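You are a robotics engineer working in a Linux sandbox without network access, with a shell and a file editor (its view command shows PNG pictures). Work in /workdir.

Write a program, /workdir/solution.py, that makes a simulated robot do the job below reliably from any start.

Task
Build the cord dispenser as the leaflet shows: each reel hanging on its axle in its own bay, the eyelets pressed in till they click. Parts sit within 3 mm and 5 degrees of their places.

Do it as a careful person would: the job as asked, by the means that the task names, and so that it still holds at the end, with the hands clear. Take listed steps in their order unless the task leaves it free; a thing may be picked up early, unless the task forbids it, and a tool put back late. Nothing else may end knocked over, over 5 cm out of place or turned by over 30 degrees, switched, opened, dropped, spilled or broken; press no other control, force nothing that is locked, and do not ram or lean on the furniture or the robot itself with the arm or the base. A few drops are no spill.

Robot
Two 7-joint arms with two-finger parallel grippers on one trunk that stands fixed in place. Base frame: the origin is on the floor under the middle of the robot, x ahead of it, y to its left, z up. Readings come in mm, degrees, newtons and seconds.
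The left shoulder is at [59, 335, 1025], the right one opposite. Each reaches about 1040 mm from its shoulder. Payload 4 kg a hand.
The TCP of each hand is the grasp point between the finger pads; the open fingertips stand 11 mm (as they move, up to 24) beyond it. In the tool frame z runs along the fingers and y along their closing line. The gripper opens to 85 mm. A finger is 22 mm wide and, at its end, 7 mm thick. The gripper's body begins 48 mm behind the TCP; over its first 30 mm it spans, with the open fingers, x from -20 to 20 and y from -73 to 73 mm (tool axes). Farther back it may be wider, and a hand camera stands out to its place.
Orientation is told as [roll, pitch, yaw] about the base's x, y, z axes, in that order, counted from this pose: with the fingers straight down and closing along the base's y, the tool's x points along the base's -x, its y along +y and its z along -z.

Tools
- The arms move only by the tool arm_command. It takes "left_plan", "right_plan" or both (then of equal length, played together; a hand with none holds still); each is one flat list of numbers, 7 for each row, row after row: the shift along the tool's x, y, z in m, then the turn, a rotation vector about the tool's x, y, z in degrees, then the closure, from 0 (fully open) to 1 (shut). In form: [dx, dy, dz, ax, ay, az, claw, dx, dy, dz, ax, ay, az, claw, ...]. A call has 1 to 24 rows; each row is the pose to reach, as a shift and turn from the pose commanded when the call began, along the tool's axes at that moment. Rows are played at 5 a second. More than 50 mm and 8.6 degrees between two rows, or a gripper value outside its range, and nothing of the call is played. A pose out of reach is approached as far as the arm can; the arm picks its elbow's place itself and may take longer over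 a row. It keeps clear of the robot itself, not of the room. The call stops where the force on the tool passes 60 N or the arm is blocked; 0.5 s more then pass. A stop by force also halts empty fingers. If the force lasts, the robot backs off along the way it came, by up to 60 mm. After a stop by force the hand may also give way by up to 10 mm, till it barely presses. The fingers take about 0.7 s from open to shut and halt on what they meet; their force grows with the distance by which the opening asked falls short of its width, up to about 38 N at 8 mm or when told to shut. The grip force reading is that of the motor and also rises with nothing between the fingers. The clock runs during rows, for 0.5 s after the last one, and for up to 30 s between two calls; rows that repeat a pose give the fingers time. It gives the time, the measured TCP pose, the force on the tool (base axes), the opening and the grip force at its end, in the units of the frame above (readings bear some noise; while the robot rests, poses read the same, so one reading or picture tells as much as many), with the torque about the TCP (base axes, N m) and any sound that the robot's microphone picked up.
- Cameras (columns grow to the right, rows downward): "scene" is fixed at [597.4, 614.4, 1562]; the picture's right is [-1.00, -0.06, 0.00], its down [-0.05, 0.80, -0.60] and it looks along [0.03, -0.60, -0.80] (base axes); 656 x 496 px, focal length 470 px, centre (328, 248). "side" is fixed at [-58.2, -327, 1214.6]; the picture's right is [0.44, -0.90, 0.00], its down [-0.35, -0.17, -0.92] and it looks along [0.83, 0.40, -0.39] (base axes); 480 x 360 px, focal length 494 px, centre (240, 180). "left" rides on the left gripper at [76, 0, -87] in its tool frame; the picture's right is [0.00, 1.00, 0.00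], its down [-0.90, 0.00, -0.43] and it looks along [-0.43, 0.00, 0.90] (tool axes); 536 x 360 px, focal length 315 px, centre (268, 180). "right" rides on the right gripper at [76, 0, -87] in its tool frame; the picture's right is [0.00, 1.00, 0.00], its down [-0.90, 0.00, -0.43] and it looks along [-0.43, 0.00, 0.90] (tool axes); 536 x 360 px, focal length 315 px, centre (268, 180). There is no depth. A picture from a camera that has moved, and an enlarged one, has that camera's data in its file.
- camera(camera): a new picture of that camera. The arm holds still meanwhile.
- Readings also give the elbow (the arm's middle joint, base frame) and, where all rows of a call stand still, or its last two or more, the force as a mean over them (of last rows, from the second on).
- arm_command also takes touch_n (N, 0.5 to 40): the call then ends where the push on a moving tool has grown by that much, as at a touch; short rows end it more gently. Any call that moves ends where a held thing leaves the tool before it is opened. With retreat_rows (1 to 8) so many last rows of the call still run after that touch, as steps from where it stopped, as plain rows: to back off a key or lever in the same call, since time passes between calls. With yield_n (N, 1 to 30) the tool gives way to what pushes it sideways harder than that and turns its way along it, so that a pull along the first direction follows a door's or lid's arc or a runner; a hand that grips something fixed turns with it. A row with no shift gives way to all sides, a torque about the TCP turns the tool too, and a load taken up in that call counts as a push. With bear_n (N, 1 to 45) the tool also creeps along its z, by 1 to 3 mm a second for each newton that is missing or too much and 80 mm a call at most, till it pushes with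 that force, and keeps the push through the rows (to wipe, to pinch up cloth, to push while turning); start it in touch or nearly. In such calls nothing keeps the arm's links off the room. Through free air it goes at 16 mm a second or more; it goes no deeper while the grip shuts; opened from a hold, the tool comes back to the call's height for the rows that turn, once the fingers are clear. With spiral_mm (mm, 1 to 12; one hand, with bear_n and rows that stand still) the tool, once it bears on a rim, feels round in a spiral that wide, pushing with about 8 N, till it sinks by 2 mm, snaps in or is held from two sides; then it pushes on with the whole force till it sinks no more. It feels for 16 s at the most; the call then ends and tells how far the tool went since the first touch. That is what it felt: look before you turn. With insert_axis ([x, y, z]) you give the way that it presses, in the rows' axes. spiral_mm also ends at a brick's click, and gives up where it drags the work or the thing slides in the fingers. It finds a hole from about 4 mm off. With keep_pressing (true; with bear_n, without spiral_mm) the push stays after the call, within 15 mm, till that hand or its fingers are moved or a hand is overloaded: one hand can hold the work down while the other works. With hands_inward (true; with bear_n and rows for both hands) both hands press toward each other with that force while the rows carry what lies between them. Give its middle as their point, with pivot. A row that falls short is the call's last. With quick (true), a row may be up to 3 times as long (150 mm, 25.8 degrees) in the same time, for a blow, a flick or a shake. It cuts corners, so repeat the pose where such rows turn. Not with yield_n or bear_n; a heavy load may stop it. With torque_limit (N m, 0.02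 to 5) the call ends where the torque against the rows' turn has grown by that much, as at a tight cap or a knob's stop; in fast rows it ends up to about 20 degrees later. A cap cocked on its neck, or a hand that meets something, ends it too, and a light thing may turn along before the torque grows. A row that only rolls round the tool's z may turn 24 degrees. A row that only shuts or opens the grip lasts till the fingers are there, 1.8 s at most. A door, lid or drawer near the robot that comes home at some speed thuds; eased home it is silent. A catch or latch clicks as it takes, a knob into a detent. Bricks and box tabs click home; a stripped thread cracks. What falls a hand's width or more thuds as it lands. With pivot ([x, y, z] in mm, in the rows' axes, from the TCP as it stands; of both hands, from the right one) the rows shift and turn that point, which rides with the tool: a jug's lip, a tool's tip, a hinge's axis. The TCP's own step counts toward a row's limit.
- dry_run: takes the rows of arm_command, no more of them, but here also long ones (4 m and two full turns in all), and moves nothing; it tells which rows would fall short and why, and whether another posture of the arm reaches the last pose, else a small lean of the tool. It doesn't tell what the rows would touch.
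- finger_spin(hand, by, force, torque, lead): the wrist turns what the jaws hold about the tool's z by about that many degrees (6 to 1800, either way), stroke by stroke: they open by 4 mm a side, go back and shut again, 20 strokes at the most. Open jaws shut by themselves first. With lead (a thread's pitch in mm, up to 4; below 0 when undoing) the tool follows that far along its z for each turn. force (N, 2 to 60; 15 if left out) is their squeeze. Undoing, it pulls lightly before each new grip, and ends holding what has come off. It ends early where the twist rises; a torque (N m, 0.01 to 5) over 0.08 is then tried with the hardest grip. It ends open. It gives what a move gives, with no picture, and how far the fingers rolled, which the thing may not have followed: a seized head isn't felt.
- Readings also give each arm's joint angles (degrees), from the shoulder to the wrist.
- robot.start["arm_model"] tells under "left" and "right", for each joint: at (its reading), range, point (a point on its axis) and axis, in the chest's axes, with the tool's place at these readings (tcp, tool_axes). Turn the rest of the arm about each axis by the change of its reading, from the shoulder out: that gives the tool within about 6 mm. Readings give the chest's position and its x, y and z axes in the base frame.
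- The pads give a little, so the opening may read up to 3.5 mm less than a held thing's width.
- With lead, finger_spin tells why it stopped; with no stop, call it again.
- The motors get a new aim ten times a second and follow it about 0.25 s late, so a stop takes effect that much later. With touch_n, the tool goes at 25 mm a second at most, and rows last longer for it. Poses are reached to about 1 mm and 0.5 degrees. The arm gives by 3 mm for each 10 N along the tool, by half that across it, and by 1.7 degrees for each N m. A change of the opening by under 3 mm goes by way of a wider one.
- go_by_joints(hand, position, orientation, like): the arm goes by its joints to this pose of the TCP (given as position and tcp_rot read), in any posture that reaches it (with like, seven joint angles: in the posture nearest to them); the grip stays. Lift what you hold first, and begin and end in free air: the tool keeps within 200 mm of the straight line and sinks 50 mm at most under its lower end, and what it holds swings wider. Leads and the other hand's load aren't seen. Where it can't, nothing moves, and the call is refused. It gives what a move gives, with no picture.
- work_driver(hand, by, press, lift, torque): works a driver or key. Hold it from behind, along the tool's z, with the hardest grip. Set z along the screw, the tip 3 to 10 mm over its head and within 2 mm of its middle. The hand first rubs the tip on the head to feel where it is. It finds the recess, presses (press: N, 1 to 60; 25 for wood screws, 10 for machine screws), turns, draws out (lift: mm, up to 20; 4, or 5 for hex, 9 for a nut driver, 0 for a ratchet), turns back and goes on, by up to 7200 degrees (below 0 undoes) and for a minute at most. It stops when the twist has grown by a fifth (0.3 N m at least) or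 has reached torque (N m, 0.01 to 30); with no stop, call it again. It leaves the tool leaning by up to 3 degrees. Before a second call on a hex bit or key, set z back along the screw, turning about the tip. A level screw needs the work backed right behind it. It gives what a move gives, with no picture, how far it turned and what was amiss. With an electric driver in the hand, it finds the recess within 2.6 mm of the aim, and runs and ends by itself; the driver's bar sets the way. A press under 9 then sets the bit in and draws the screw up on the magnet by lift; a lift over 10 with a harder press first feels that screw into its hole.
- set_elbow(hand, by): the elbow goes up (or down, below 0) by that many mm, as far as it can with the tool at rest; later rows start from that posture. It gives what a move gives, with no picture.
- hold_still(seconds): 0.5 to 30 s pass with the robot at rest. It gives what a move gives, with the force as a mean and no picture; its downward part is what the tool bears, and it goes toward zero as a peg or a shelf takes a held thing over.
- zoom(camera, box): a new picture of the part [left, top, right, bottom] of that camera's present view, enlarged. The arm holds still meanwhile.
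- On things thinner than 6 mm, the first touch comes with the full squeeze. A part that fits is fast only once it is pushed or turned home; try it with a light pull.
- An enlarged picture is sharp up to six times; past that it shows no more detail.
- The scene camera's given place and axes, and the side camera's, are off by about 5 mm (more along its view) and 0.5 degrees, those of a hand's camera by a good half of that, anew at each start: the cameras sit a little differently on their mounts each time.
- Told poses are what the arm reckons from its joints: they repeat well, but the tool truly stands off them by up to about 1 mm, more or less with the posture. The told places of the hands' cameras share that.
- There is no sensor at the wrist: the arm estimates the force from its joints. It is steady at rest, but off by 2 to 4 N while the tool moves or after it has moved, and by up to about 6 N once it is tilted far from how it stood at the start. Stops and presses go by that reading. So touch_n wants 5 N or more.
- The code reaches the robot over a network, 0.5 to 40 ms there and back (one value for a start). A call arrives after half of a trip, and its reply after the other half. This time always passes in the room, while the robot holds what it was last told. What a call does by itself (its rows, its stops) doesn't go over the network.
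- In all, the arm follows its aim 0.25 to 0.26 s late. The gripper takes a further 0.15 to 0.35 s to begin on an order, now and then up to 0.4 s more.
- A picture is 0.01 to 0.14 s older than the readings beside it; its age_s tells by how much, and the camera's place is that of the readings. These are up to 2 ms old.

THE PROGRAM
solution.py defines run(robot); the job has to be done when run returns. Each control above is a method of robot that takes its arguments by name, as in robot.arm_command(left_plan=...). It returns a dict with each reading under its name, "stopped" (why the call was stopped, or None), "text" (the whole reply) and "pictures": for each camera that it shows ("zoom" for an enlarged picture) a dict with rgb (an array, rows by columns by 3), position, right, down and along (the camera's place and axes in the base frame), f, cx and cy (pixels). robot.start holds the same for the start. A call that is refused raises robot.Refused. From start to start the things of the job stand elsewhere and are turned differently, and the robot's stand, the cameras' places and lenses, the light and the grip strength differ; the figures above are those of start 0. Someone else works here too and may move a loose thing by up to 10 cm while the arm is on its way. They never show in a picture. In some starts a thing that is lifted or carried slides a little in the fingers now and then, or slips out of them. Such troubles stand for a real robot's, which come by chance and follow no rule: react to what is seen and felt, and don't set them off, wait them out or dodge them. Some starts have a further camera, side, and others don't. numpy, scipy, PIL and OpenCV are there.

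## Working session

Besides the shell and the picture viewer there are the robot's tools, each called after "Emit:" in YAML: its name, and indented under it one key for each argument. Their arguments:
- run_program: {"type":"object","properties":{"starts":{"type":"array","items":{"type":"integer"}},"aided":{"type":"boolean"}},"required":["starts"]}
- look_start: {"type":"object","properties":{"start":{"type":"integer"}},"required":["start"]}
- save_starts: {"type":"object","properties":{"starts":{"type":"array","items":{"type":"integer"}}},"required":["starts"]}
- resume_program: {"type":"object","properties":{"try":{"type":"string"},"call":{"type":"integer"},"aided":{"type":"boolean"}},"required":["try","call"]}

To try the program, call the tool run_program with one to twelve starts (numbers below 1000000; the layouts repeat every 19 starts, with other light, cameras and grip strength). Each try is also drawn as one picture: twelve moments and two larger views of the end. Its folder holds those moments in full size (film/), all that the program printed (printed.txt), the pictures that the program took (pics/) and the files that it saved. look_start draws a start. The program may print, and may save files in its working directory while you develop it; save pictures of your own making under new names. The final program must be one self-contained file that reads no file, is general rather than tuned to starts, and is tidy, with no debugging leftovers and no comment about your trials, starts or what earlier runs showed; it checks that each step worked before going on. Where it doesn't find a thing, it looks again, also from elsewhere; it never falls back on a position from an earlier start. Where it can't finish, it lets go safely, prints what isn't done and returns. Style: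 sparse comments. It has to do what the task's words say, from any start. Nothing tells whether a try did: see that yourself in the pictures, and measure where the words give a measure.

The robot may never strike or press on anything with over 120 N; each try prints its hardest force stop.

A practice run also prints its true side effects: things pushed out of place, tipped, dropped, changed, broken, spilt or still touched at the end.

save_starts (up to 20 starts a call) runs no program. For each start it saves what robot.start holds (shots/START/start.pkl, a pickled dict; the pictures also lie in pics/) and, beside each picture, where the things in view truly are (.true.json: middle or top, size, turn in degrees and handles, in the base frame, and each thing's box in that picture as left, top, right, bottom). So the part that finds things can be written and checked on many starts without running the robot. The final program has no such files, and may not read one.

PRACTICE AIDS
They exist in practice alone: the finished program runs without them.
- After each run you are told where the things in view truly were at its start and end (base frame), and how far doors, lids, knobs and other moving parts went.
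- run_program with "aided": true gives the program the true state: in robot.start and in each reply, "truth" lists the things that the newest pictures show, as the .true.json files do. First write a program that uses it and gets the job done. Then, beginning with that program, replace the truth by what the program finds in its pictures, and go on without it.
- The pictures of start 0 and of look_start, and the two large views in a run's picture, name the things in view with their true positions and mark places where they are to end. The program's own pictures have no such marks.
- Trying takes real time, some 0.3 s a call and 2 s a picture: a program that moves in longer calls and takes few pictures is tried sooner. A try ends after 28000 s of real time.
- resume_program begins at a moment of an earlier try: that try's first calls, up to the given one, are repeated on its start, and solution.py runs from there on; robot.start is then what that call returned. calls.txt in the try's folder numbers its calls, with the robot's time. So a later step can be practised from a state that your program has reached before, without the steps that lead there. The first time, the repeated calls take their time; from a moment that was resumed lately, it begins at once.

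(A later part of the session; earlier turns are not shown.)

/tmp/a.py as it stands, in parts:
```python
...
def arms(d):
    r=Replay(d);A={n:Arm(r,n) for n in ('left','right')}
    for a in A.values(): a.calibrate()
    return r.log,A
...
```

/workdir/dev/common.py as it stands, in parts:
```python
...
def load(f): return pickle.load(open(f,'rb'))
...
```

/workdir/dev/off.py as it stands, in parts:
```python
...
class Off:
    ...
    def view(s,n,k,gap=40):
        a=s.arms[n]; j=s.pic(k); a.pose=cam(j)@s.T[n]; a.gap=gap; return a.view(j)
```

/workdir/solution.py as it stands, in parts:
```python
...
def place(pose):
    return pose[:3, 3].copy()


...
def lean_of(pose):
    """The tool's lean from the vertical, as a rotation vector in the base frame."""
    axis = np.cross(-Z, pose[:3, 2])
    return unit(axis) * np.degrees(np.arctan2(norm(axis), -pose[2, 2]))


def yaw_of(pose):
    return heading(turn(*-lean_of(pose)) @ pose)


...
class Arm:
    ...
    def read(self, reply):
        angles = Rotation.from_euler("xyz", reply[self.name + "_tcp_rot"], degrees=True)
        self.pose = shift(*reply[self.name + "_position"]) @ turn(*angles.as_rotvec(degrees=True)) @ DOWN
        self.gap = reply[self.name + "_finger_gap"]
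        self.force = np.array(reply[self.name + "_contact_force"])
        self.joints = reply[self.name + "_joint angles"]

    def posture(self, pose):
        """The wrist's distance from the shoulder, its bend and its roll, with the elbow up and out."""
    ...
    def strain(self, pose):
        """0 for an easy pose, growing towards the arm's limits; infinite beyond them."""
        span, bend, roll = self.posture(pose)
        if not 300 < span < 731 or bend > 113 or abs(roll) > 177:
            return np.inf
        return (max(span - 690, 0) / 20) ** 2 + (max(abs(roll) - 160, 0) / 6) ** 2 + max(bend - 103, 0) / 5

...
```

View /workdir/pics/a1.png

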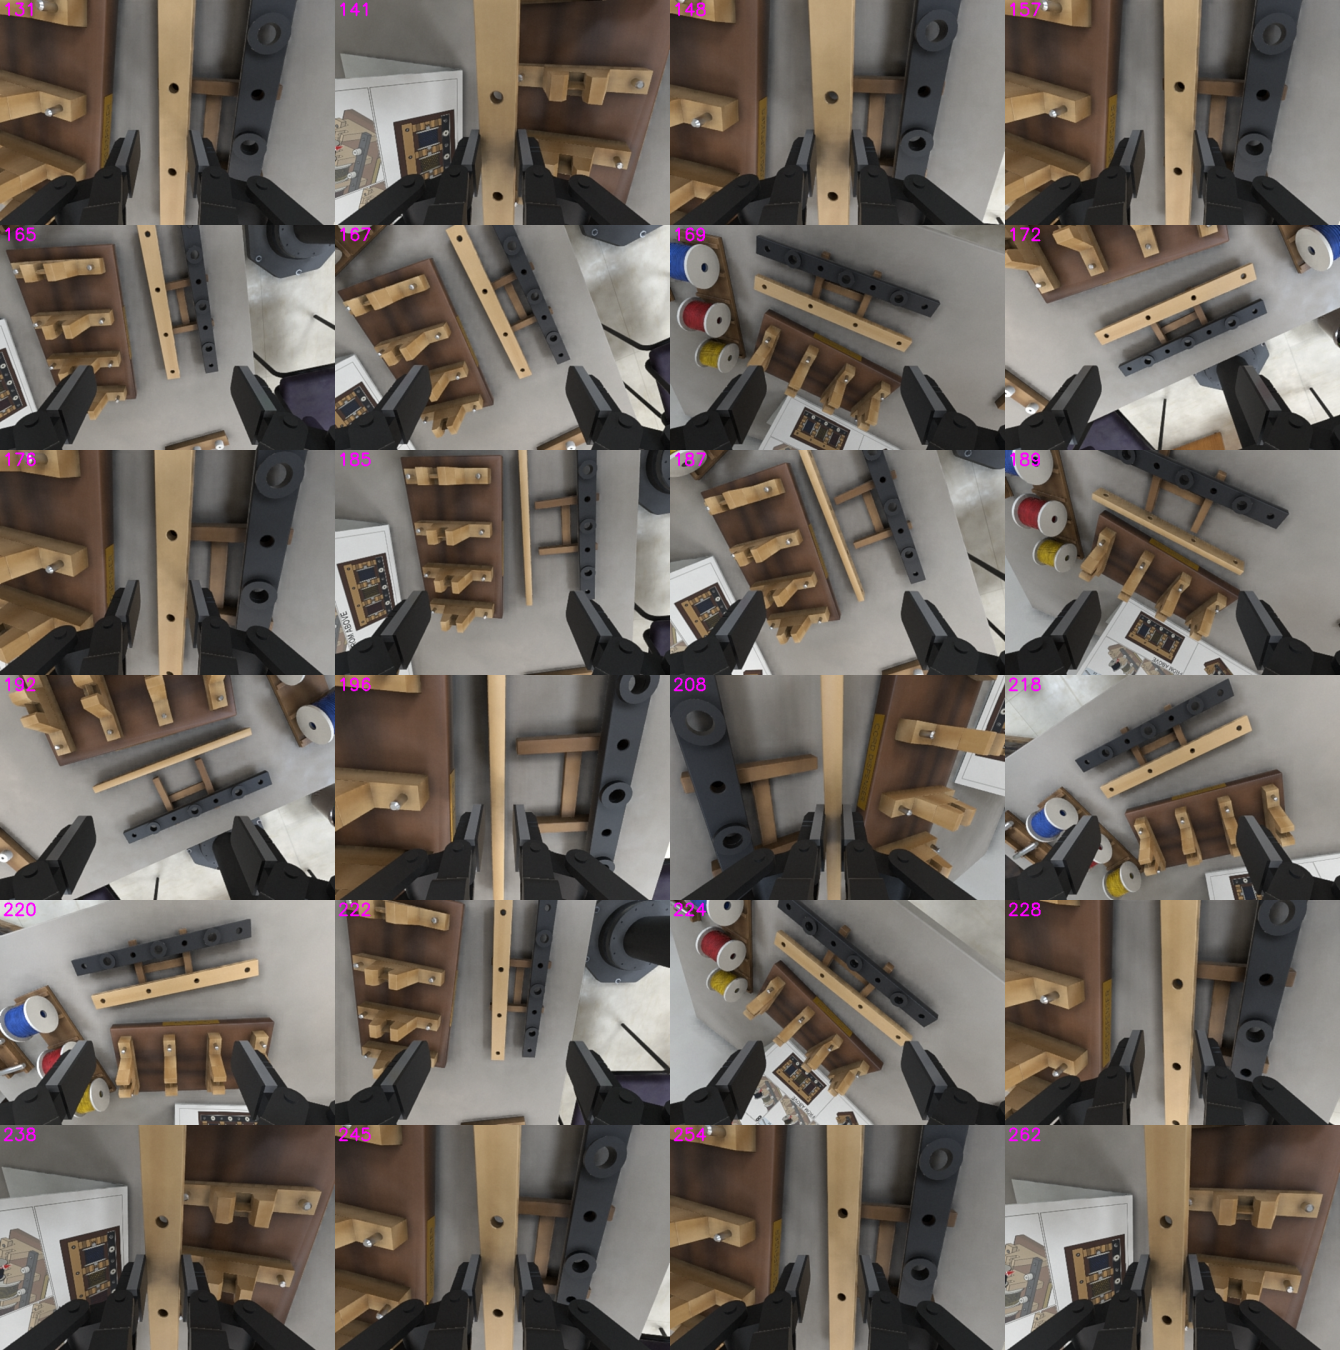

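View /workdir/pics/a2.png

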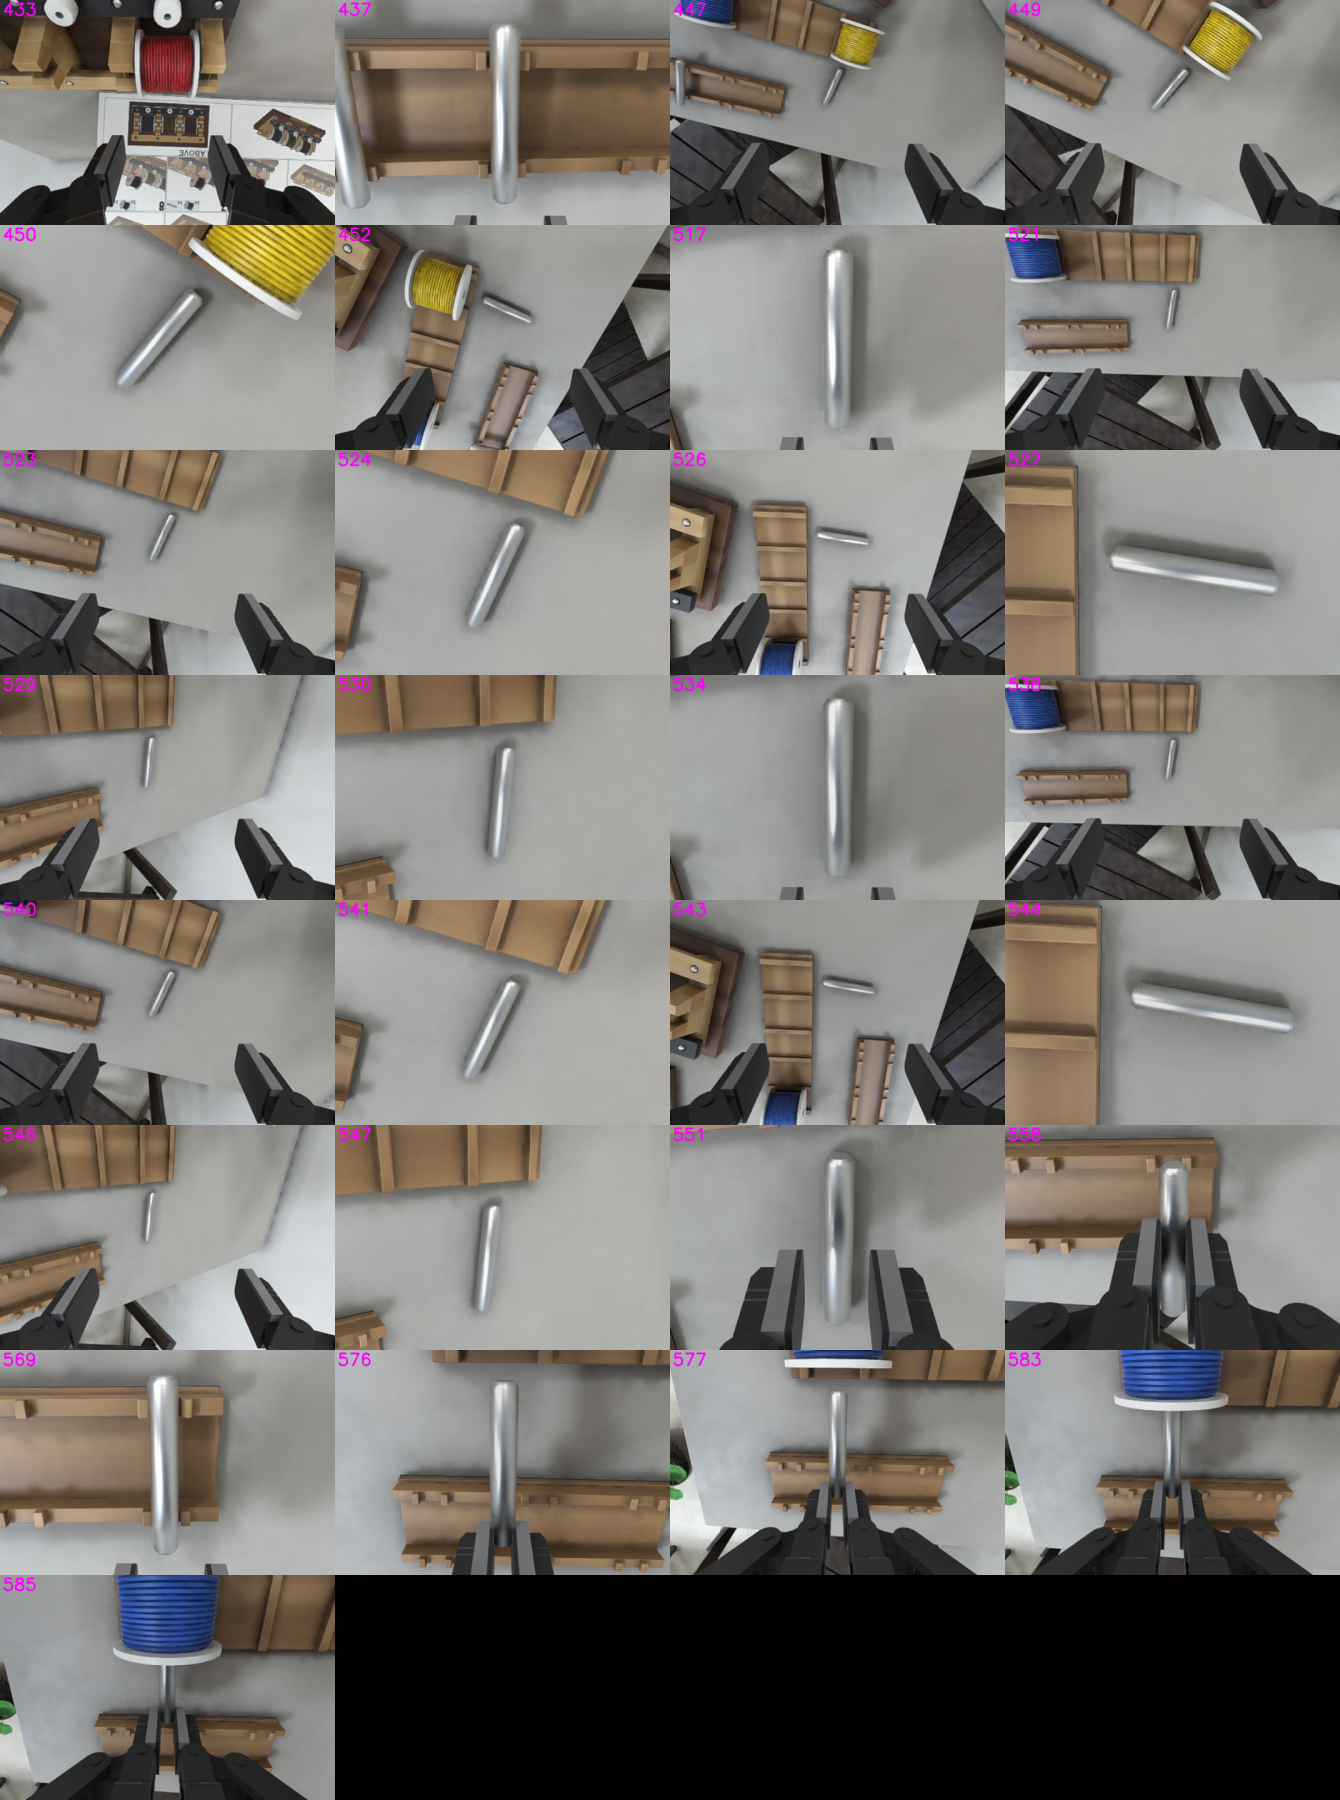

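```bash
cd /workdir; grep -n "self.held = \|self.held, \|grip(OPEN)" solution.py; sed -n 88,106p src/60_job.py; grep -n "def play" -A32 solution.py; grep -n "def pinch" -A10 solution.py; grep -n "AXLE" solution.py | head -30
```

```text
1170:        self.held = self.grasp = self.in_hand = None
1216:            return self.bench.room(apply(at_height(pose), points) - sliding, self.held, within=11) > 10
1253:            self.arm.grip(OPEN)
1396:            self.held = None
1402:        part, tool, guess = self.held, self.arm.pose, self.held.pose
1504:        arm.grip(OPEN)
1531:        self.held, self.grasp, self.tries_in_hand = part, grasp, 0
1571:        self.held = None
1576:        part, arm, bench = self.held, self.arm, self.bench
1598:        part, arm, bench = self.held, self.arm, self.bench
1614:        part, arm = self.held, self.arm
1665:        part, arm, bench = self.held, self.arm, self.bench
1688:        axle, arm, bench = self.held, self.arm, self.bench
1799:        cost, end = min((bench.easiest(self.arm, self.held, seat, inv(self.in_hand), self.grasp.width + 8)
    def view_of(self, spot, distance, avoid=()):
        """A view of a spot on the table, from another side than the views to avoid."""
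        spot = np.r_[spot[:2], self.bench.table + 25]
        if self.held:
            self.arm.move(raised(self.overhead(raised(self.arm.aim, -60)), 60), 20)
        else:
            self.use(min(self.arms, key=lambda arm: norm(spot - arm.shoulder) - 120 * (arm is self.arm)))
        self.travel(self.overhead(self.arm.viewpoint(spot, distance, [place(view.pose) for view in avoid])))
        if not self.held:
            self.arm.grip(OPEN)
            self.arm.calibrate()
        view = self.arm.look()
        if view.cast is None:
            view.cast = self.arm.cast = colour_cast(view)
        if self.held:
            self.check_hold()
            view.screens.append((self.held.shape, self.held.pose))
        return view

826:    def play(self, poses, **options):
827-        """Plays poses as rows. Returns why the arm stopped early, or None."""
828-        claw = float(np.interp(self.opening, (0, 20.9, 42.8, OPEN), (1, 0.75, 0.5, 0)))
829-        for done in range(0, len(poses), 20):
830-            batch = poses[done:done + 20]
831-            rows = [[*to_twist(inv(self.aim) @ pose) / (1e3, 1e3, 1e3, 1, 1, 1), claw] for pose in batch]
832-            reply = self.call(self.robot.arm_command, **{self.name + "_plan": np.ravel(rows).tolist()}, **options)
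833-            self.read(reply)
834-            if reply["stopped"] or "out of reach" in reply["text"]:
835-                self.aim = self.pose
836-                return reply["stopped"] or "out of reach"
837-            self.aim = batch[-1]
838-        return None
839-
840-    def way(self, start, goal, step, turn_step):
841-        """Poses on the straight line to goal; the wrist rolls the way round that its joint allows."""
842-        spin = wrap(yaw_of(goal) - yaw_of(start))
843-        if abs(spin) > 5 or norm(place(goal) - place(start)) > 120:
844-            roll = wrap(self.posture(goal)[2] + 180 * (abs(self.joints[4]) > 100 and self.joints[5] < 0))
845-            spin += 360 * round((self.side * (self.joints[6] - roll) - spin) / 360)
846-        a, b = (np.r_[place(pose), lean_of(pose)] for pose in (start, goal))
847-        count = int(max(norm(b[:3] - a[:3]) / step, (norm(b[3:] - a[3:]) + abs(spin)) / turn_step)) + 1
848-        strides = np.ones(count) if count < 2 or step < 10 else np.r_[0.4, np.ones(count - 1), 0.5, 0.15]
849-        return [from_twist(a + t * (b - a)) @ turn(z=yaw_of(start) + t * spin) @ DOWN
850-                for t in np.cumsum(strides) / strides.sum()]
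851-
852-    def move(self, goal, step=45.0, turn_step=8.0):
853-        for _ in range(3):
854-            gap = self.gap
855-            stop = self.play(self.way(self.aim, goal, step, turn_step))
856-            if self.gap < gap - 6:
857-                raise Setback(f"something has slipped out of the {self.name} hand")
858-            if stop is None or np.abs(to_twist(inv(goal) @ self.pose)).max() < 1.5:
954:def pinch(cost, point, width, depth, lean=0, yaw=0, tilt=0, exact=True):
955-    """A grasp with the fingertips depth past point; lean turns about the closing line, tilt about the part's y."""
956-    pose = shift(*point) @ turn(y=-tilt) @ turn(z=yaw) @ turn(y=-lean) @ DOWN @ shift(z=depth - fingertip(width))
957-    return Grasp(cost, width, pose, exact)
958-
959-
960-def both_ways(*values):
961-    return sorted({e * value for value in values for e in (-1, 1)}, key=abs)
962-
963-
964-LEANS = both_ways(*range(0, 41, 5))
295:BASE, CHEEK, EYELET, REEL, AXLE = base_shape(), cheek_shape(), eyelet_shape(), reel_shape(), axle_shape()
300:    AXLE: rack_shape(((-27, 27), (17, 22.5), (-21, -5)), ((-27, 27), (0, 17), (-21, -15))),
474:        self.axis = {REEL: Y, AXLE: Y, EYELET: Z}.get(shape, 0 * Z)
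497:        if self.shape is AXLE:
529:    Kind("axle", AXLE, "steel", 0.38, 21, [(0, 0)], [(12, 0), (25, 0), (45, 0)]),
655:    if kind.shape is AXLE:
675:        pose, score = fit(views, AXLE, guess, np.array([0.7, 2.5, 1, 2, 0, 1.5]), others, finest=0.5)
727:    return min(1, shown + 0.3 * (kind.shape is not AXLE)) * framed ** 3
734:        for guess in candidates(view, kind, rests, table, others, count * (4 if kind.shape is AXLE else 1)):
738:            if kind.shape is AXLE and len(rests) == 1:
1022:    AXLE: Handling(12, HALF_TURNS, 3, 3, [*axle_grasps()]),
1150:            lying = {EYELET: [(0, 90)], AXLE: [(0, 0)]}.get(part.shape, [(0, 0), (90, 0)])
1385:        lenient = not whole or part.shape is AXLE and share > 0.7
1403:        small = part.shape in (EYELET, AXLE)
1413:                if part.shape is AXLE and abs(pose[2, 3] - guess[2, 3]) < 1.5:
```

```bash
cd /workdir; cat dev/tail.py | head -60
```

```text
class _Log:
    def __init__(s, robot):
        s.r, s.Refused, s.start, s.log = robot, robot.Refused, robot.start, []
        s.keep('start', {}, robot.start)

    def keep(s, n, k, o):
        o = dict(o)
        o['pictures'] = {c: {**p, 'rgb': cv2.imencode('.png', np.asarray(p['rgb']))[1]} for c, p in o.get('pictures', {}).items()}
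        s.log.append((n, k, o))

    def __getattr__(s, n):
        def f(**k):
            o = getattr(s.r, n)(**k)
            s.keep(n, k, o)
            if n not in ('camera', 'zoom'):
                ex = [l for l in o['text'].split('\n') if not l.startswith(('left_', 'right_', 'chest', 'time_s', 'left joints', 'right joints'))]
                if ex:
                    dbg('TEXT', ex)
            return o
        return f


_run, _lines = run, []


def dbg(*a):
    _lines.append(f'[{len(_L.log)-1}] ' + ' '.join(str(round(float(x), 2)) if isinstance(x, float) else str(x) for x in a))


def run(robot):
    global _L
    import pickle, traceback, time
    np.set_printoptions(precision=2, suppress=True, linewidth=200)
    _L = _Log(robot)
    t0 = time.time()
    try:
        _run(_L)
    except Exception:
        dbg(traceback.format_exc()); print(traceback.format_exc()[-600:])
    finally:
        dbg('real', time.time() - t0, 'cpu', time.process_time())
        pickle.dump(_L.log, open('log.pkl', 'wb'))
        open('dbg.txt', 'w').write('\n'.join(_lines) + '\n')
```

```bash
cd /workdir; sed -n 858,905p solution.py; grep -n "def axle_grasps" -A14 solution.py; grep -n "def fingertip" -A4 solution.py;  sed -n 1015,1026p solution.py; python3 - <<'E'
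import json,glob,os,numpy as np
run='038_start9876'
P=sorted({int(os.path.basename(f).split('_')[0]) for f in glob.glob(f'runs/{run}/pics/*.png')})[1:]
C=[int(l.split()[0]) for l in open(f'runs/{run}/calls.txt') if l.split()[3] in('camera','zoom')]
M=dict(zip(C,P))
print(M[398],open(glob.glob(f'runs/{run}/pics/{M[398]:03d}_*.json')[0]).read())
E
for r in 041 042; do tail -n 8 runs/${r}_start9876/calls.txt; done
```

```text
            if stop is None or np.abs(to_twist(inv(goal) @ self.pose)).max() < 1.5:
                return
            if stop != "out of reach" and "left the tool" not in stop:
                break
        raise (OutOfReach if stop == "out of reach" else Setback)(f"the {self.name} arm stopped: {stop}")

    def swing(self, goal):
        """Goes to goal by the joints, ending in the usual posture."""
        angles = Rotation.from_matrix((goal @ DOWN)[:3, :3]).as_euler("xyz", degrees=True)
        self.read(self.call(self.robot.go_by_joints, hand=self.name, position=place(goal).tolist(),
                            orientation=angles.tolist(), like=[*USUAL_JOINTS, float(self.posture(goal)[2])]))
        self.aim = goal

    def feel(self, goal, force, step=3.0):
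        """Moves slowly to goal, or till the hand meets that force."""
        self.play(self.way(self.aim, goal, step, 2.0), touch_n=force)

    def push(self, depth):
        """Aims deeper than the hand can go, at a slant that makes the yielding arm press straight down."""
        inward = unit((self.shoulder - place(self.aim)) * (1, 1, 0))
        goal = shift(*depth * (0.22 * inward - Z)) @ self.aim
        self.play(self.way(self.aim, goal, 2.0, 2.0) + [goal])

    def trim(self, share=0.8):
        """Takes the arm's present lag behind its aim into account for the next move."""
        self.aim = self.aim @ from_twist(to_twist(inv(self.aim) @ self.pose) * share * np.repeat((1, 0.6), 3))

    def settle(self, goal):
        """Moves to a goal nearby as exactly as the arm can."""
        for _ in range(3):
            self.trim()
            self.move(goal, 3)
            if norm(to_twist(inv(goal) @ self.pose)) < 0.55:
                return

    def grip(self, opening):
        if opening != self.opening:
            self.opening = opening
            self.play([self.aim] * 3)

    def view(self, picture):
        return View(picture, self.pose @ LENS @ self.mount_error, [(hand_shape(self.gap, False), self.pose)], self.cast)

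    def look(self, points=None, margin=18):
        """A picture of the hand's camera, enlarged to the given points if any."""
        if points is not None:
            whole = self.view(self.robot.start["pictures"][self.name])
            pixels = np.clip(whole.project(points), 0, whole.size)
1001:def axle_grasps():
1002-    for tilt, depth in itertools.product(both_ways(0, 5, 10, 15, 20, 30), (7.5, 3.5)):
1003-        yield pinch(7.5 - depth + abs(tilt) / 10, (0, -35.4, 0), 10, depth, 0, -90, tilt)
1004-    for y, lean, depth in itertools.product(both_ways(0, 15, 30), both_ways(0, 25, 50), (3.5, 1)):
1005-        yield pinch(5 - depth + abs(y) / 15, (0, y, 0), 10, depth, lean, -90, exact=False)
1006-
1007-
1008-def reel_grasps():
1009-    for lean in LEANS:
1010-        yield pinch(0, (0, 0, 18.5), 46, 4 - 8 * np.tan(np.radians(abs(lean))), lean)
1011-    for tilt, depth in itertools.product([*range(0, 360, 30), *both_ways(8, 15)], (6, -1, -6)):
1012-        yield pinch(5 - depth / 2, (0, 0, 0), 46, depth, 0, 90, tilt, False)
1013-    for tilt, lean in itertools.product(range(0, 360, 30), both_ways(40, 55, 75)):
1014-        yield pinch(5, (0, -21 * np.sign(lean), 0), 56, 10, lean, 90, tilt, False)
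1015-
263:def fingertip(gap):
264-    """How far the fingertips stand beyond the TCP at an opening."""
265-    return np.sqrt(57.49 ** 2 - (gap / 2 - 5.7) ** 2) - 33
266-
267-


HALF_TURNS = [turn(), turn(z=180)]
HANDLING = {
    CHEEK: Handling(16, HALF_TURNS, 12, 8, [*cheek_grasps()]),
    **dict.fromkeys(RAILS, Handling(9, HALF_TURNS, 11, 7, [*rail_grasps()])),
    EYELET: Handling(10, [turn(z=yaw) for yaw in range(0, 360, 15)], 10, 6.5, [*eyelet_grasps()]),
    AXLE: Handling(12, HALF_TURNS, 3, 3, [*axle_grasps()]),
    REEL: Handling(26, HALF_TURNS, 20, 9, [*reel_grasps()]),
}

# The leaflet's steps: a sort of part and its seats in the frame of the dispenser's base.
439 {"position": [441.7, -124.4, 1038.5], "right": [0.8501, 0.5267, 0.004], "down": [0.4739, -0.7679, 0.4309], "along": [0.23, -0.3644, -0.9024], "f": 315.3, "cx": 268.0, "cy": 180.0, "age_s": 0.021}
389 540.8 s arm_command
390 540.9 s zoom
391 542.4 s arm_command
392 544.0 s arm_command
393 545.1 s arm_command
394 546.8 s arm_command
395 547.5 s arm_command
396 547.6 s camera
390 540.9 s zoom
391 542.4 s arm_command
392 544.0 s arm_command
393 545.1 s arm_command
394 546.8 s arm_command
395 547.5 s arm_command
396 549.7 s arm_command
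397 549.7 s camera
```

```bash
cd /workdir; sed -n 453,547p src/60_job.py; sed -n 207,242p src/60_job.py; cat dev/off.py; sed -n 131,166p runs/038_start1234/calls.txt | awk '{printf "%s:%s:%s ", $1,$2,substr($4,1,1)}'; echo;  sed -n 228,280p runs/038_start1234/calls.txt | awk '{printf "%s:%s:%s ", $1,$2,substr($4,1,1)}'
```

```text
    def line_up(self, end):
        """Brings the held part just above where it engages. end is its seat's pose in the base's frame."""
        part, arm, bench = self.held, self.arm, self.bench
        self.carry(bench.base @ end @ inv(self.in_hand))
        for looks, height in enumerate((15, 5, 2, 2, 2)):
            view = arm.look()
            self.see_held(view)
            if not self.see_base([view], (0,) if looks else range(-60, 61, 12)):
                self.find_base()
                raise Setback("the base was not where it had been")
            sideways = part.way_to(bench.base @ end, LEVEL)
            dbg('  off', sideways, to_twist(inv(bench.base @ end) @ part.pose))
            arm.trim()
            arm.move(raised(bench.base @ end @ inv(self.in_hand), part.how.entry + height), 3 if looks else 20)
            if looks > 1 and sideways < 1.5:
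                return

    def lower(self, end):
        """Lowers the held part into its seat; where it sits on a rim, it tries a little to each side."""
        part, arm = self.held, self.arm
        for nudge in ((0, 0), (-2, 0), (2, 0), (0, 1.7), (0, -1.7)):
            goal = self.bench.base @ shift(*nudge) @ end @ inv(self.in_hand)
            if any(nudge):
                arm.settle(raised(goal, part.how.entry + 2))
            for _ in range(2):
                free = arm.force  # dbg
                arm.feel(raised(goal, 1 if part.shape is REEL else -1.5), 7 if part.shape is REEL else 10, 1.5)
                self.check_hold()
                dbg('  down', nudge, to_twist(inv(self.bench.base @ end) @ part.pose), arm.force - free)
                if arm.pose[2, 3] < goal[2, 3] + part.how.engaged:
                    return
            arm.move(raised(arm.pose, part.how.entry + 3), 4)
            if self.see_held() > 3:
                break
        raise Setback(f"the {part.name} does not go in")

    def bear_down(self, force, clicks):
        """Presses harder step by step, up to force or till more clicks are heard than so far."""
        arm, free = self.arm, self.arm.force
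        for _ in range(force // 3):
            if arm.force[2] - free[2] < force and arm.clicks == clicks:
                arm.push(4)
                dbg('  push', place(arm.pose), arm.force - free)
        arm.move(arm.pose, 4)

    def press_home(self, part, clicks):
        """Presses on the top of a part with the shut fingertips."""
        arm, top = self.arm, apply(part.pose, (0, 0, part.shape.corners[:, 2].max()))
        poses = [pinch(0, top, 0, -abs(lean) / 8, lean, heading(self.bench.base) + yaw).pose
                 for lean in LEANS for yaw in range(0, 360, 180 if part.shape is CHEEK else 30)]
        goal = min(poses, key=lambda pose: arm.effort(pose) - 3 * self.bench.room(
            apply(pose, hand_shape(0).skin), part, within=3))
        self.touch(goal)
        self.bear_down(25 if part.shape is EYELET else 8, clicks)
        arm.move(raised(goal, 60), 20)
        arm.grip(40)

    def is_seated(self, part, end, within=3.0):
        """Looks whether a part is in its seat; if in doubt, from further sides too."""
        views = [self.arm.look()]
        while True:
            self.see_base(views)
            seat = self.bench.base @ end
            freedom = np.array([1.5, 1.5, 2.5, 1.5, 1.5, 1]) * part.kind.telling
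            part.pose, score = max((fit(views, part.shape, raised(seat, height), freedom, self.bench.things(part))
                                    for height in (0, part.how.entry)), key=second)
            dbg('  result', score, to_twist(inv(seat) @ part.pose), part.way_to(seat))
            if score > part.kind.good and part.way_to(seat) < within:
                return True
            if len(views) == 3:
                return False
            views.append(self.view_of(place(seat), 230, views))

    def put(self, end):
        part, arm, bench = self.held, self.arm, self.bench
        self.line_up(end)
        clicks = arm.clicks
        self.lower(end)
        if part.shape is not REEL:
            self.bear_down(25 if part.shape is EYELET else 4, clicks)
        self.let_go()
        arm.move(raised(arm.aim, 50), 20)
        if part.shape is EYELET:
            if arm.clicks == clicks:
                self.press_home(part, clicks)
            home = arm.clicks > clicks or self.is_seated(part, end, 1.4)
        else:
            home = self.is_seated(part, end)
            if not home and part.shape is not REEL and part.way_to(bench.base @ end, LEVEL) < 4:
                self.press_home(part, self.arm.clicks)
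                home = self.is_seated(part, end)
        if not home:
            raise bench.lose(part, "has not gone home")
        bench.set_seat(part, min(STEPS[part.name], key=lambda seat: norm(seat - place(end))))


    # ------------------------------------------------------------ measuring

    def see_base(self, views, shifts=(0,)):
        """Finds the base exactly, close to where it was. False if it is not there."""
        bench = self.bench
        loose = [(part.shape, part.pose) for part in bench.loose()]
        guess = level(place(bench.base), heading(bench.base))
        pose, score = max((fit(views, bench.assembly, guess @ shift(x), (2, 2, 1, 0.15, 0.15, 0.8), loose)
                           for x in shifts), key=second)
        dbg('  base', score, to_twist(pose))
        way = norm(place(pose) - place(guess))
        there = way < 10 and score > (0.33 if way < 2 else 0.45)
        if there:
            bench.set_base(pose)
        return there

    def see_part(self, part, view, whole=True, push=0 * Z):
        """Finds a loose part exactly, close to where it was or along a push. Returns how far off that was.

        whole tells whether the view shows all of the part.
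        """
        before, others = part.pose, self.bench.things(part)
        from_above = unit(place(view.pose) - place(before))[2] > 0.5
        freedom = freedom_at(before, 2.5, 0.1 if from_above else 2, 0.1, 2) * part.kind.telling
        pose, score = nearest_fit([fit([view], part.shape, shift(*way) @ before, freedom, others)
                                   for way in np.linspace(0 * push, push, int(norm(push) / 5) + 1)], before)
        dbg('  see', part.name, score, to_twist(inv(before) @ pose), place(pose), colour_share([view], part.kind, pose, others))
        share = colour_share([view], part.kind, pose, others)
        lenient = not whole or part.shape is AXLE and share > 0.7
        needs_colour = whole and (part.shape is REEL or score < 1.25 * part.kind.good)
        if score < (0.65 if lenient else 0.85) * part.kind.good or needs_colour and share < 0.25:
            raise self.bench.lose(part, "is not where it was")
        part.pose = pose
        return part.way_to(before, LEVEL)

import pickle,glob,sys,json,os
sys.path.insert(0,'/workdir')
src=''.join(open(f).read() for f in sorted(glob.glob('/workdir/src/*.py')))
def dbg(*a): pass
exec(src)
np.set_printoptions(precision=2,suppress=True,linewidth=160)
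class R: pass
def cam(j):
    P=np.eye(4); P[:3,0]=j['right'];P[:3,1]=j['down'];P[:3,2]=j['along'];P[:3,3]=j['position'];return P
class Off:
    def __init__(s,run):
        s.run=run; st=run.split('start')[1]
        P=sorted({int(os.path.basename(f).split('_')[0]) for f in glob.glob(f'runs/{run}/pics/*.png')})[1:]
        C=[int(l.split()[0]) for l in open(f'runs/{run}/calls.txt') if l.split()[3] in('camera','zoom')]
        s.M=dict(zip(C,P)); r=R(); r.start=pickle.load(open(f'shots/{st}/start.pkl','rb')); s.arms={};s.T={}
        for n,ks in (('left',(1,2)),('right',(3,4))):
            a=s.arms[n]=Arm(r,n); it=iter(ks); a.look=lambda *k: a.view(s.pic(next(it))); a.calibrate()
            a.cast=colour_cast(a.view(r.start['pictures'][n])); s.T[n]=inv(cam(s.pic(ks[0])))@a.pose
    def pic(s,k):
        f=glob.glob(f'runs/{s.run}/pics/{s.M[k]:03d}_*.png')[0]
        j=json.load(open(f[:-4]+'.json')); j['rgb']=cv2.imread(f)[...,::-1].copy(); return j
    def view(s,n,k,gap=40):
        a=s.arms[n]; j=s.pic(k); a.pose=cam(j)@s.T[n]; a.gap=gap; return a.view(j)
131:211.8:c 132:213.6:a 133:215.1:a 134:216.2:a 135:217.6:a 136:219.2:a 137:220.7:a 138:222.5:a 139:223.2:a 140:225.1:a 141:225.2:c 142:227.8:a 143:228.9:a 144:229.8:a 145:232.0:a 146:234.9:a 147:236.7:a 148:236.7:c 149:238.1:a 150:238.8:a 151:239.6:a 152:241.7:a 153:243.2:a 154:244.8:a 155:249.7:a 156:251.3:a 157:251.4:c 158:253.2:a 159:254.8:a 160:255.9:a 161:257.1:a 162:258.4:a 163:260.2:a 164:262.3:a 165:262.3:c 166:266.9:a 
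228:404.7:c 229:406.3:a 230:407.9:a 231:409.0:a 232:410.4:a 233:412.0:a 234:413.4:a 235:415.1:a 236:415.9:a 237:417.7:a 238:417.7:c 239:420.4:a 240:421.1:a 241:421.9:a 242:423.7:a 243:426.6:a 244:428.4:a 245:428.4:c 246:430.0:a 247:430.7:a 248:431.6:a 249:433.8:a 250:435.3:a 251:436.9:a 252:442.0:a 253:443.2:a 254:443.2:c 255:445.1:a 256:446.6:a 257:447.7:a 258:449.4:a 259:451.1:a 260:452.5:a 261:454.8:a 262:454.8:c 263:457.3:a 264:457.3:c 265:458.9:a 266:458.9:c 267:459.8:a 268:462.3:a 269:463.6:a 270:464.6:a 271:466.3:a 272:467.8:a 273:467.9:c 274:468.9:a 275:471.0:a 276:473.0:a 277:473.0:c 278:479.1:a 279:480.4:a 280:482.8:a 
```

```bash
cd /workdir; grep -n "def posture" -A52 solution.py; grep -n "def easiest" -A22 solution.py; ls shots | tr '\n' ' '
```

```text
802:    def posture(self, pose):
803-        """The wrist's distance from the shoulder, its bend and its roll, with the elbow up and out."""
804-        out = place(pose) - 309.5 * pose[:3, 2] - self.shoulder
805-        span, ahead = norm(out), unit(out)
806-        outward = unit(np.cross(Z, ahead))
807-        elbow = 0.82 * np.cross(ahead, outward) + 0.57 * self.side * outward
808-        slant = np.arccos(np.clip((span ** 2 + 314.5 ** 2 - 421 ** 2) / (2 * span * 314.5), -1, 1))
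809-        forearm = (np.cos(slant) * ahead - np.sin(slant) * elbow) @ pose[:3, :3]
810-        return span, np.degrees(np.arccos(forearm[2])), -self.side * np.degrees(np.arctan2(forearm[1], forearm[0]))
811-
812-    def strain(self, pose):
813-        """0 for an easy pose, growing towards the arm's limits; infinite beyond them."""
814-        span, bend, roll = self.posture(pose)
815-        if not 300 < span < 731 or bend > 113 or abs(roll) > 177:
816-            return np.inf
817-        return (max(span - 690, 0) / 20) ** 2 + (max(abs(roll) - 160, 0) / 6) ** 2 + max(bend - 103, 0) / 5
818-
819-    def effort(self, pose):
820-        """How unhandy it is to work at a pose, coming from above."""
821-        if pose[2, 2] > -0.4:
822-            return np.inf
823-        return (max(self.strain(pose), self.strain(raised(pose, 40))) + abs(self.posture(pose)[2] - 125) / 80
824-                + (norm(lean_of(pose)) / 25) ** 2)
825-
826-    def play(self, poses, **options):
827-        """Plays poses as rows. Returns why the arm stopped early, or None."""
828-        claw = float(np.interp(self.opening, (0, 20.9, 42.8, OPEN), (1, 0.75, 0.5, 0)))
829-        for done in range(0, len(poses), 20):
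830-            batch = poses[done:done + 20]
831-            rows = [[*to_twist(inv(self.aim) @ pose) / (1e3, 1e3, 1e3, 1, 1, 1), claw] for pose in batch]
832-            reply = self.call(self.robot.arm_command, **{self.name + "_plan": np.ravel(rows).tolist()}, **options)
833-            self.read(reply)
834-            if reply["stopped"] or "out of reach" in reply["text"]:
835-                self.aim = self.pose
836-                return reply["stopped"] or "out of reach"
837-            self.aim = batch[-1]
838-        return None
839-
840-    def way(self, start, goal, step, turn_step):
841-        """Poses on the straight line to goal; the wrist rolls the way round that its joint allows."""
842-        spin = wrap(yaw_of(goal) - yaw_of(start))
843-        if abs(spin) > 5 or norm(place(goal) - place(start)) > 120:
844-            roll = wrap(self.posture(goal)[2] + 180 * (abs(self.joints[4]) > 100 and self.joints[5] < 0))
845-            spin += 360 * round((self.side * (self.joints[6] - roll) - spin) / 360)
846-        a, b = (np.r_[place(pose), lean_of(pose)] for pose in (start, goal))
847-        count = int(max(norm(b[:3] - a[:3]) / step, (norm(b[3:] - a[3:]) + abs(spin)) / turn_step)) + 1
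848-        strides = np.ones(count) if count < 2 or step < 10 else np.r_[0.4, np.ones(count - 1), 0.5, 0.15]
849-        return [from_twist(a + t * (b - a)) @ turn(z=yaw_of(start) + t * spin) @ DOWN
850-                for t in np.cumsum(strides) / strides.sum()]
851-
852-    def move(self, goal, step=45.0, turn_step=8.0):
853-        for _ in range(3):
854-            gap = self.gap
1118:    def easiest(self, arm, part, pose, grasp, gap):
1119-        """(cost, pose) of the twin of a part's pose at which the grasp is easiest."""
1120-        best = (np.inf, pose)
1121-        for cost, twin in sorted(((arm.effort(pose @ t @ grasp), pose @ t) for t in part.how.twins), key=first):
1122-            if cost < best[0]:
1123-                tool = twin @ grasp
1124-                room = self.room(apply(tool, hand_shape(gap).skin), part)
1125-                cost += 3 * max(0, 1 - room)
1126-                for bad in self.blocked:
1127-                    if norm(place(tool) - place(bad)) < 30 and abs(wrap(heading(tool) - heading(bad), 180)) < 20:
1128-                        cost += 4 + 3 * (norm(to_twist(inv(tool) @ bad)) < 10)
1129-                best = min(best, (cost if room > -2.5 else np.inf, twin), key=first)
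1130-        return best
1131-
1132-    def free_spots(self, part):
1133-        """The roomiest spot near a part, and the roomiest near the middle of the table."""
1134-        homes = np.array([home[:2, 3] for homes in self.homes.values() for home in homes])
1135-        spots = grid(homes.min(0) + 40, (self.base[0, 3] + 40, homes[:, 1].max()), 25, self.table)
1136-        taken = np.vstack([apply(at, shape.skin)[:, :2] for shape, at in self.things(part)])
1137-        lack = np.maximum(part.kind.size.max() / 2 + 45 - KDTree(taken).query(spots[:, :2])[0], 0)
1138-        return [spots[np.argmin(8 * lack + norm(spots - near, axis=1))]
1139-                for near in (place(part.pose), (600, 0, self.table))]
1140-
0 1 10 11 12 13 14 15 16 17 18 2 3 4 403 408 5 500 501 503 509 6 604 7 8 9 
```

Emit:
save_starts:
  starts: [1234]

```text
shots/1234: start.pkl, pics/000_scene.true.json, pics/000_right.true.json, pics/000_left.true.json, pics/000_side.true.json
```

```bash
cd /workdir; timeout 300 python3 - <<'E' 2>&1 | tail -40
exec(open('dev/off.py').read())
o=Off('038_start1234')
t=json.load(open('shots/1234/pics/000_scene.true.json'))
for x in (t if isinstance(t,list) else t.get('things',t)):
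    if 'base' in str(x)[:60] or 'tie' in str(x)[:60]: print(str(x)[:200])
for k in (131,141,148,157,176,228,238,245,254,262,264,266,273,277,281):
    n=os.path.basename(glob.glob(f'runs/{o.run}/pics/{o.M[k]:03d}_*.png')[0]).split('_')[1][:-4]
    v=o.view(n,k); a=o.arms[n]
    print(k,n,place(a.pose),lean_of(a.pose),round(yaw_of(a.pose)),np.array(a.posture(a.pose)),round(a.strain(a.pose),1))
E
grep -n "def rail_grasps" -A12 solution.py
```

```text
{'name': 'dispenser base', 'centre': [750.0, 25.0, 750.0], 'size': [260.0, 140.0, 20.0], 'yaw': -102.0, 'tilt': 0, 'foot_top_z': [740.0, 760.0], 'box': [243, 229, 348, 345]}
{'name': 'tie rail', 'centre': [612.0, 20.0, 757.0], 'size': [240.0, 22.0, 10.0], 'yaw': -92.0, 'tilt': 0, 'foot_top_z': [752.0, 762.0], 'box': [365, 228, 391, 325]}
131 left [606.65  20.31 801.99] [ -5.57 -17.17   0.  ] 87 [542.83  45.63  17.48] 0.0
141 left [788.32  17.84 864.62] [ -8.38 -15.57   0.  ] 77 [714.35  70.04  70.64] 1.5
148 left [610.59  20.81 795.66] [-3.94 -8.03  0.  ] 87 [591.7   54.91  33.69] 0.0
157 left [607.22  20.01 801.36] [ -5.43 -16.79   0.  ] 87 [545.45  46.01  18.34] 0.0
176 left [612.03  18.95 798.78] [ -1.28 -17.03   0.  ] 85 [560.6   51.24  20.92] 0.0
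228 left [605.47  28.76 800.98] [ -0.79 -16.78   0.  ] 88 [552.63  51.37  17.28] 0.0
238 left [787.    16.75 867.3 ] [ -3.79 -16.6    0.  ] 78 [719.04  73.53  68.56] 2.1
245 left [608.62  18.76 801.65] [ 0.6  -9.61  0.  ] 88 [597.2   59.42  29.22] 0.0
254 left [606.66  20.03 801.73] [ -5.43 -16.73   0.  ] 87 [545.32  46.06  18.35] 0.0
262 left [787.79  18.23 865.49] [ -8.26 -15.93   0.  ] 77 [712.36  69.26  70.45] 1.2
264 left [789.43  18.55 826.15] [ -8.01 -15.1    0.  ] 77 [711.95  66.93  69.87] 1.2
266 left [789.06  18.03 815.78] [ -7.53 -15.6    0.  ] 77 [709.01  65.13  68.72] 0.9
273 left [790.27  17.65 850.3 ] [ -8.08 -15.79   0.  ] 77 [713.22  68.53  70.12] 1.3
277 left [731.47  45.45 877.22] [-12.91 -29.36   0.  ] 51 [579.16  37.39  64.24] 0.0
281 left [558.62  20.91 804.66] [ 0.05 -0.01  0.  ] 88 [596.91  64.3   35.05] 0.0
976:def rail_grasps():
977-    """A tilted hand holds a rail across its diagonal, and so reaches farther."""
978-    for tilt, depth, y, lean in itertools.product(both_ways(0, 12, 17, 22, 28), (10, 7, 4), both_ways(0, 7),
979-                                                  both_ways(0, 5, 10, 15)):
980-        yield pinch(abs(lean) / 10 + abs(y) / 10 + 2 * bool(tilt) + ((10 - depth) / 3) ** 2,
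981-                    (0, y, 5), 23.5 if tilt else 22, depth, lean, 90, tilt)
982-    for y, depth in itertools.product(both_ways(0, 55, 95), (3.5, -0.5)):
983-        for tilt in both_ways(0, 25, 90, 147, 180):
984-            yield pinch(6 + abs(y) / 20 - depth / 2, (0, y, 5), 10 if abs(tilt) == 90 else 23, depth, 0, 90, tilt,
985-                        exact=False)
986-    for y, lean, tilt in itertools.product(both_ways(110), both_ways(25, 35), both_ways(8, 15)):
987-        yield pinch(10, (0, y, 5), 23, 2 - abs(lean) / 6, lean, 90, tilt, False)
988-
```

```bash
cd /workdir; cat > solution.py <<'E'
def run(robot):
    s = robot.start
    print(s["stopped"], {k: s[k] for k in s if k.startswith("left_")})
    print([l for l in s["text"].splitlines() if not l.startswith(("left_", "right_", "chest"))])
    robot.camera(camera="left")
E
cp solution.py /tmp/probeL.py
```

```text
(no output)
```

Emit:
resume_program:
  try: "038_start1234"
  call: 142

```text
start 1234: the program ran to its end; ended at 228 s after 1 calls; force stops 0; side effects: cd tie is still touched; picture: runs/044_start1234/film.png
truly, at the start (base frame, mm): dispenser base middle [750.0, 25.0, 750.0], turned -102.0 degrees; side cheek middle [618.0, 210.0, 775.0], turned -87.0 degrees; side cheek middle [625.0, 262.0, 775.0], turned -93.0 degrees; side cheek middle [778.0, 217.0, 775.0], turned -88.0 degrees; side cheek middle [767.0, 264.0, 775.0], turned -85.0 degrees; steel axle middle [578.0, -302.0, 761.0], turned -175.0 degrees; red reel middle [686.0, -177.0, 776.0], turned -174.0 degrees; steel axle middle [632.0, -297.0, 761.0], turned -175.0 degrees; yellow reel middle [771.0, -168.0, 776.0], turned -174.0 degrees; steel axle middle [687.0, -293.0, 761.0], turned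 -175.0 degrees; blue reel middle [602.0, -186.0, 776.0], turned -174.0 degrees; guide rail middle [558.0, 22.0, 759.0], turned -92.0 degrees; tie rail middle [612.0, 20.0, 757.0], turned -92.0 degrees; cord eyelet middle [578.0, 333.0, 755.0], turned -82.0 degrees; cord eyelet middle [628.0, 340.0, 755.0], turned -82.0 degrees; cord eyelet middle [677.0, 347.0, 755.0], turned -82.0 degrees
truly, at the end (base frame, mm): dispenser base middle [750.0, 25.0, 750.0], turned -102.0 degrees; side cheek middle [728.0, -78.0, 783.0], turned -102.0 degrees; side cheek middle [742.0, -10.0, 783.0], turned -102.0 degrees; side cheek middle [757.0, 59.0, 783.0], turned -102.0 degrees; side cheek middle [772.0, 128.0, 783.0], turned -102.0 degrees; steel axle middle [578.0, -302.0, 761.0], turned -175.0 degrees; red reel middle [686.0, -177.0, 776.0], turned -174.0 degrees; steel axle middle [632.0, -297.0, 761.0], turned -175.0 degrees; yellow reel middle [771.0, -168.0, 776.0], turned -174.0 degrees; steel axle middle [687.0, -293.0, 761.0], turned -175.0 degrees; blue reel middle [602.0, -186.0, 776.0], turned -174.0 degrees; guide rail middle [558.0, 22.0, 759.0], turned -92.0 degrees; tie rail middle [793.0, 16.0, 826.0], turned -102.0 degrees; cord eyelet middle [578.0, 333.0, 755.0], turned -82.0 degrees; cord eyelet middle [628.0, 340.0, 755.0], turned -82.0 degrees; cord eyelet middle [677.0, 347.0, 755.0], turned -82.0 degrees
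None {'left_position': [790.0, 17.8, 842.3], 'left_tcp_rot': [-12.3, 4.4, 77.0], 'left_contact_force': [1.3, -1.6, 0.7], 'left_moment': [0.43, 0.26, -0.08], 'left_finger_gap': 23.1, 'left_grip_force': 41.4, 'left_joint angles': [21.7, 79.3, -16.4, 4.0, 14.1, 84.0, 79.6], 'left_elbow': [445.9, 182.0, 1104.0]}
['time_s: 227.8', 'left hand out of reach, approached as far as the arm can: row 3 (row 3: joint 4 at its end (1 is at the shoulder); short by 10.0 mm and 2.0 degrees)', "left joints allow a turn about the tool's z of: [90.0, -250.0]"]
```

```bash
cd /workdir; cp /tmp/solution_v36.py solution.py
```

```text
(no output)
```

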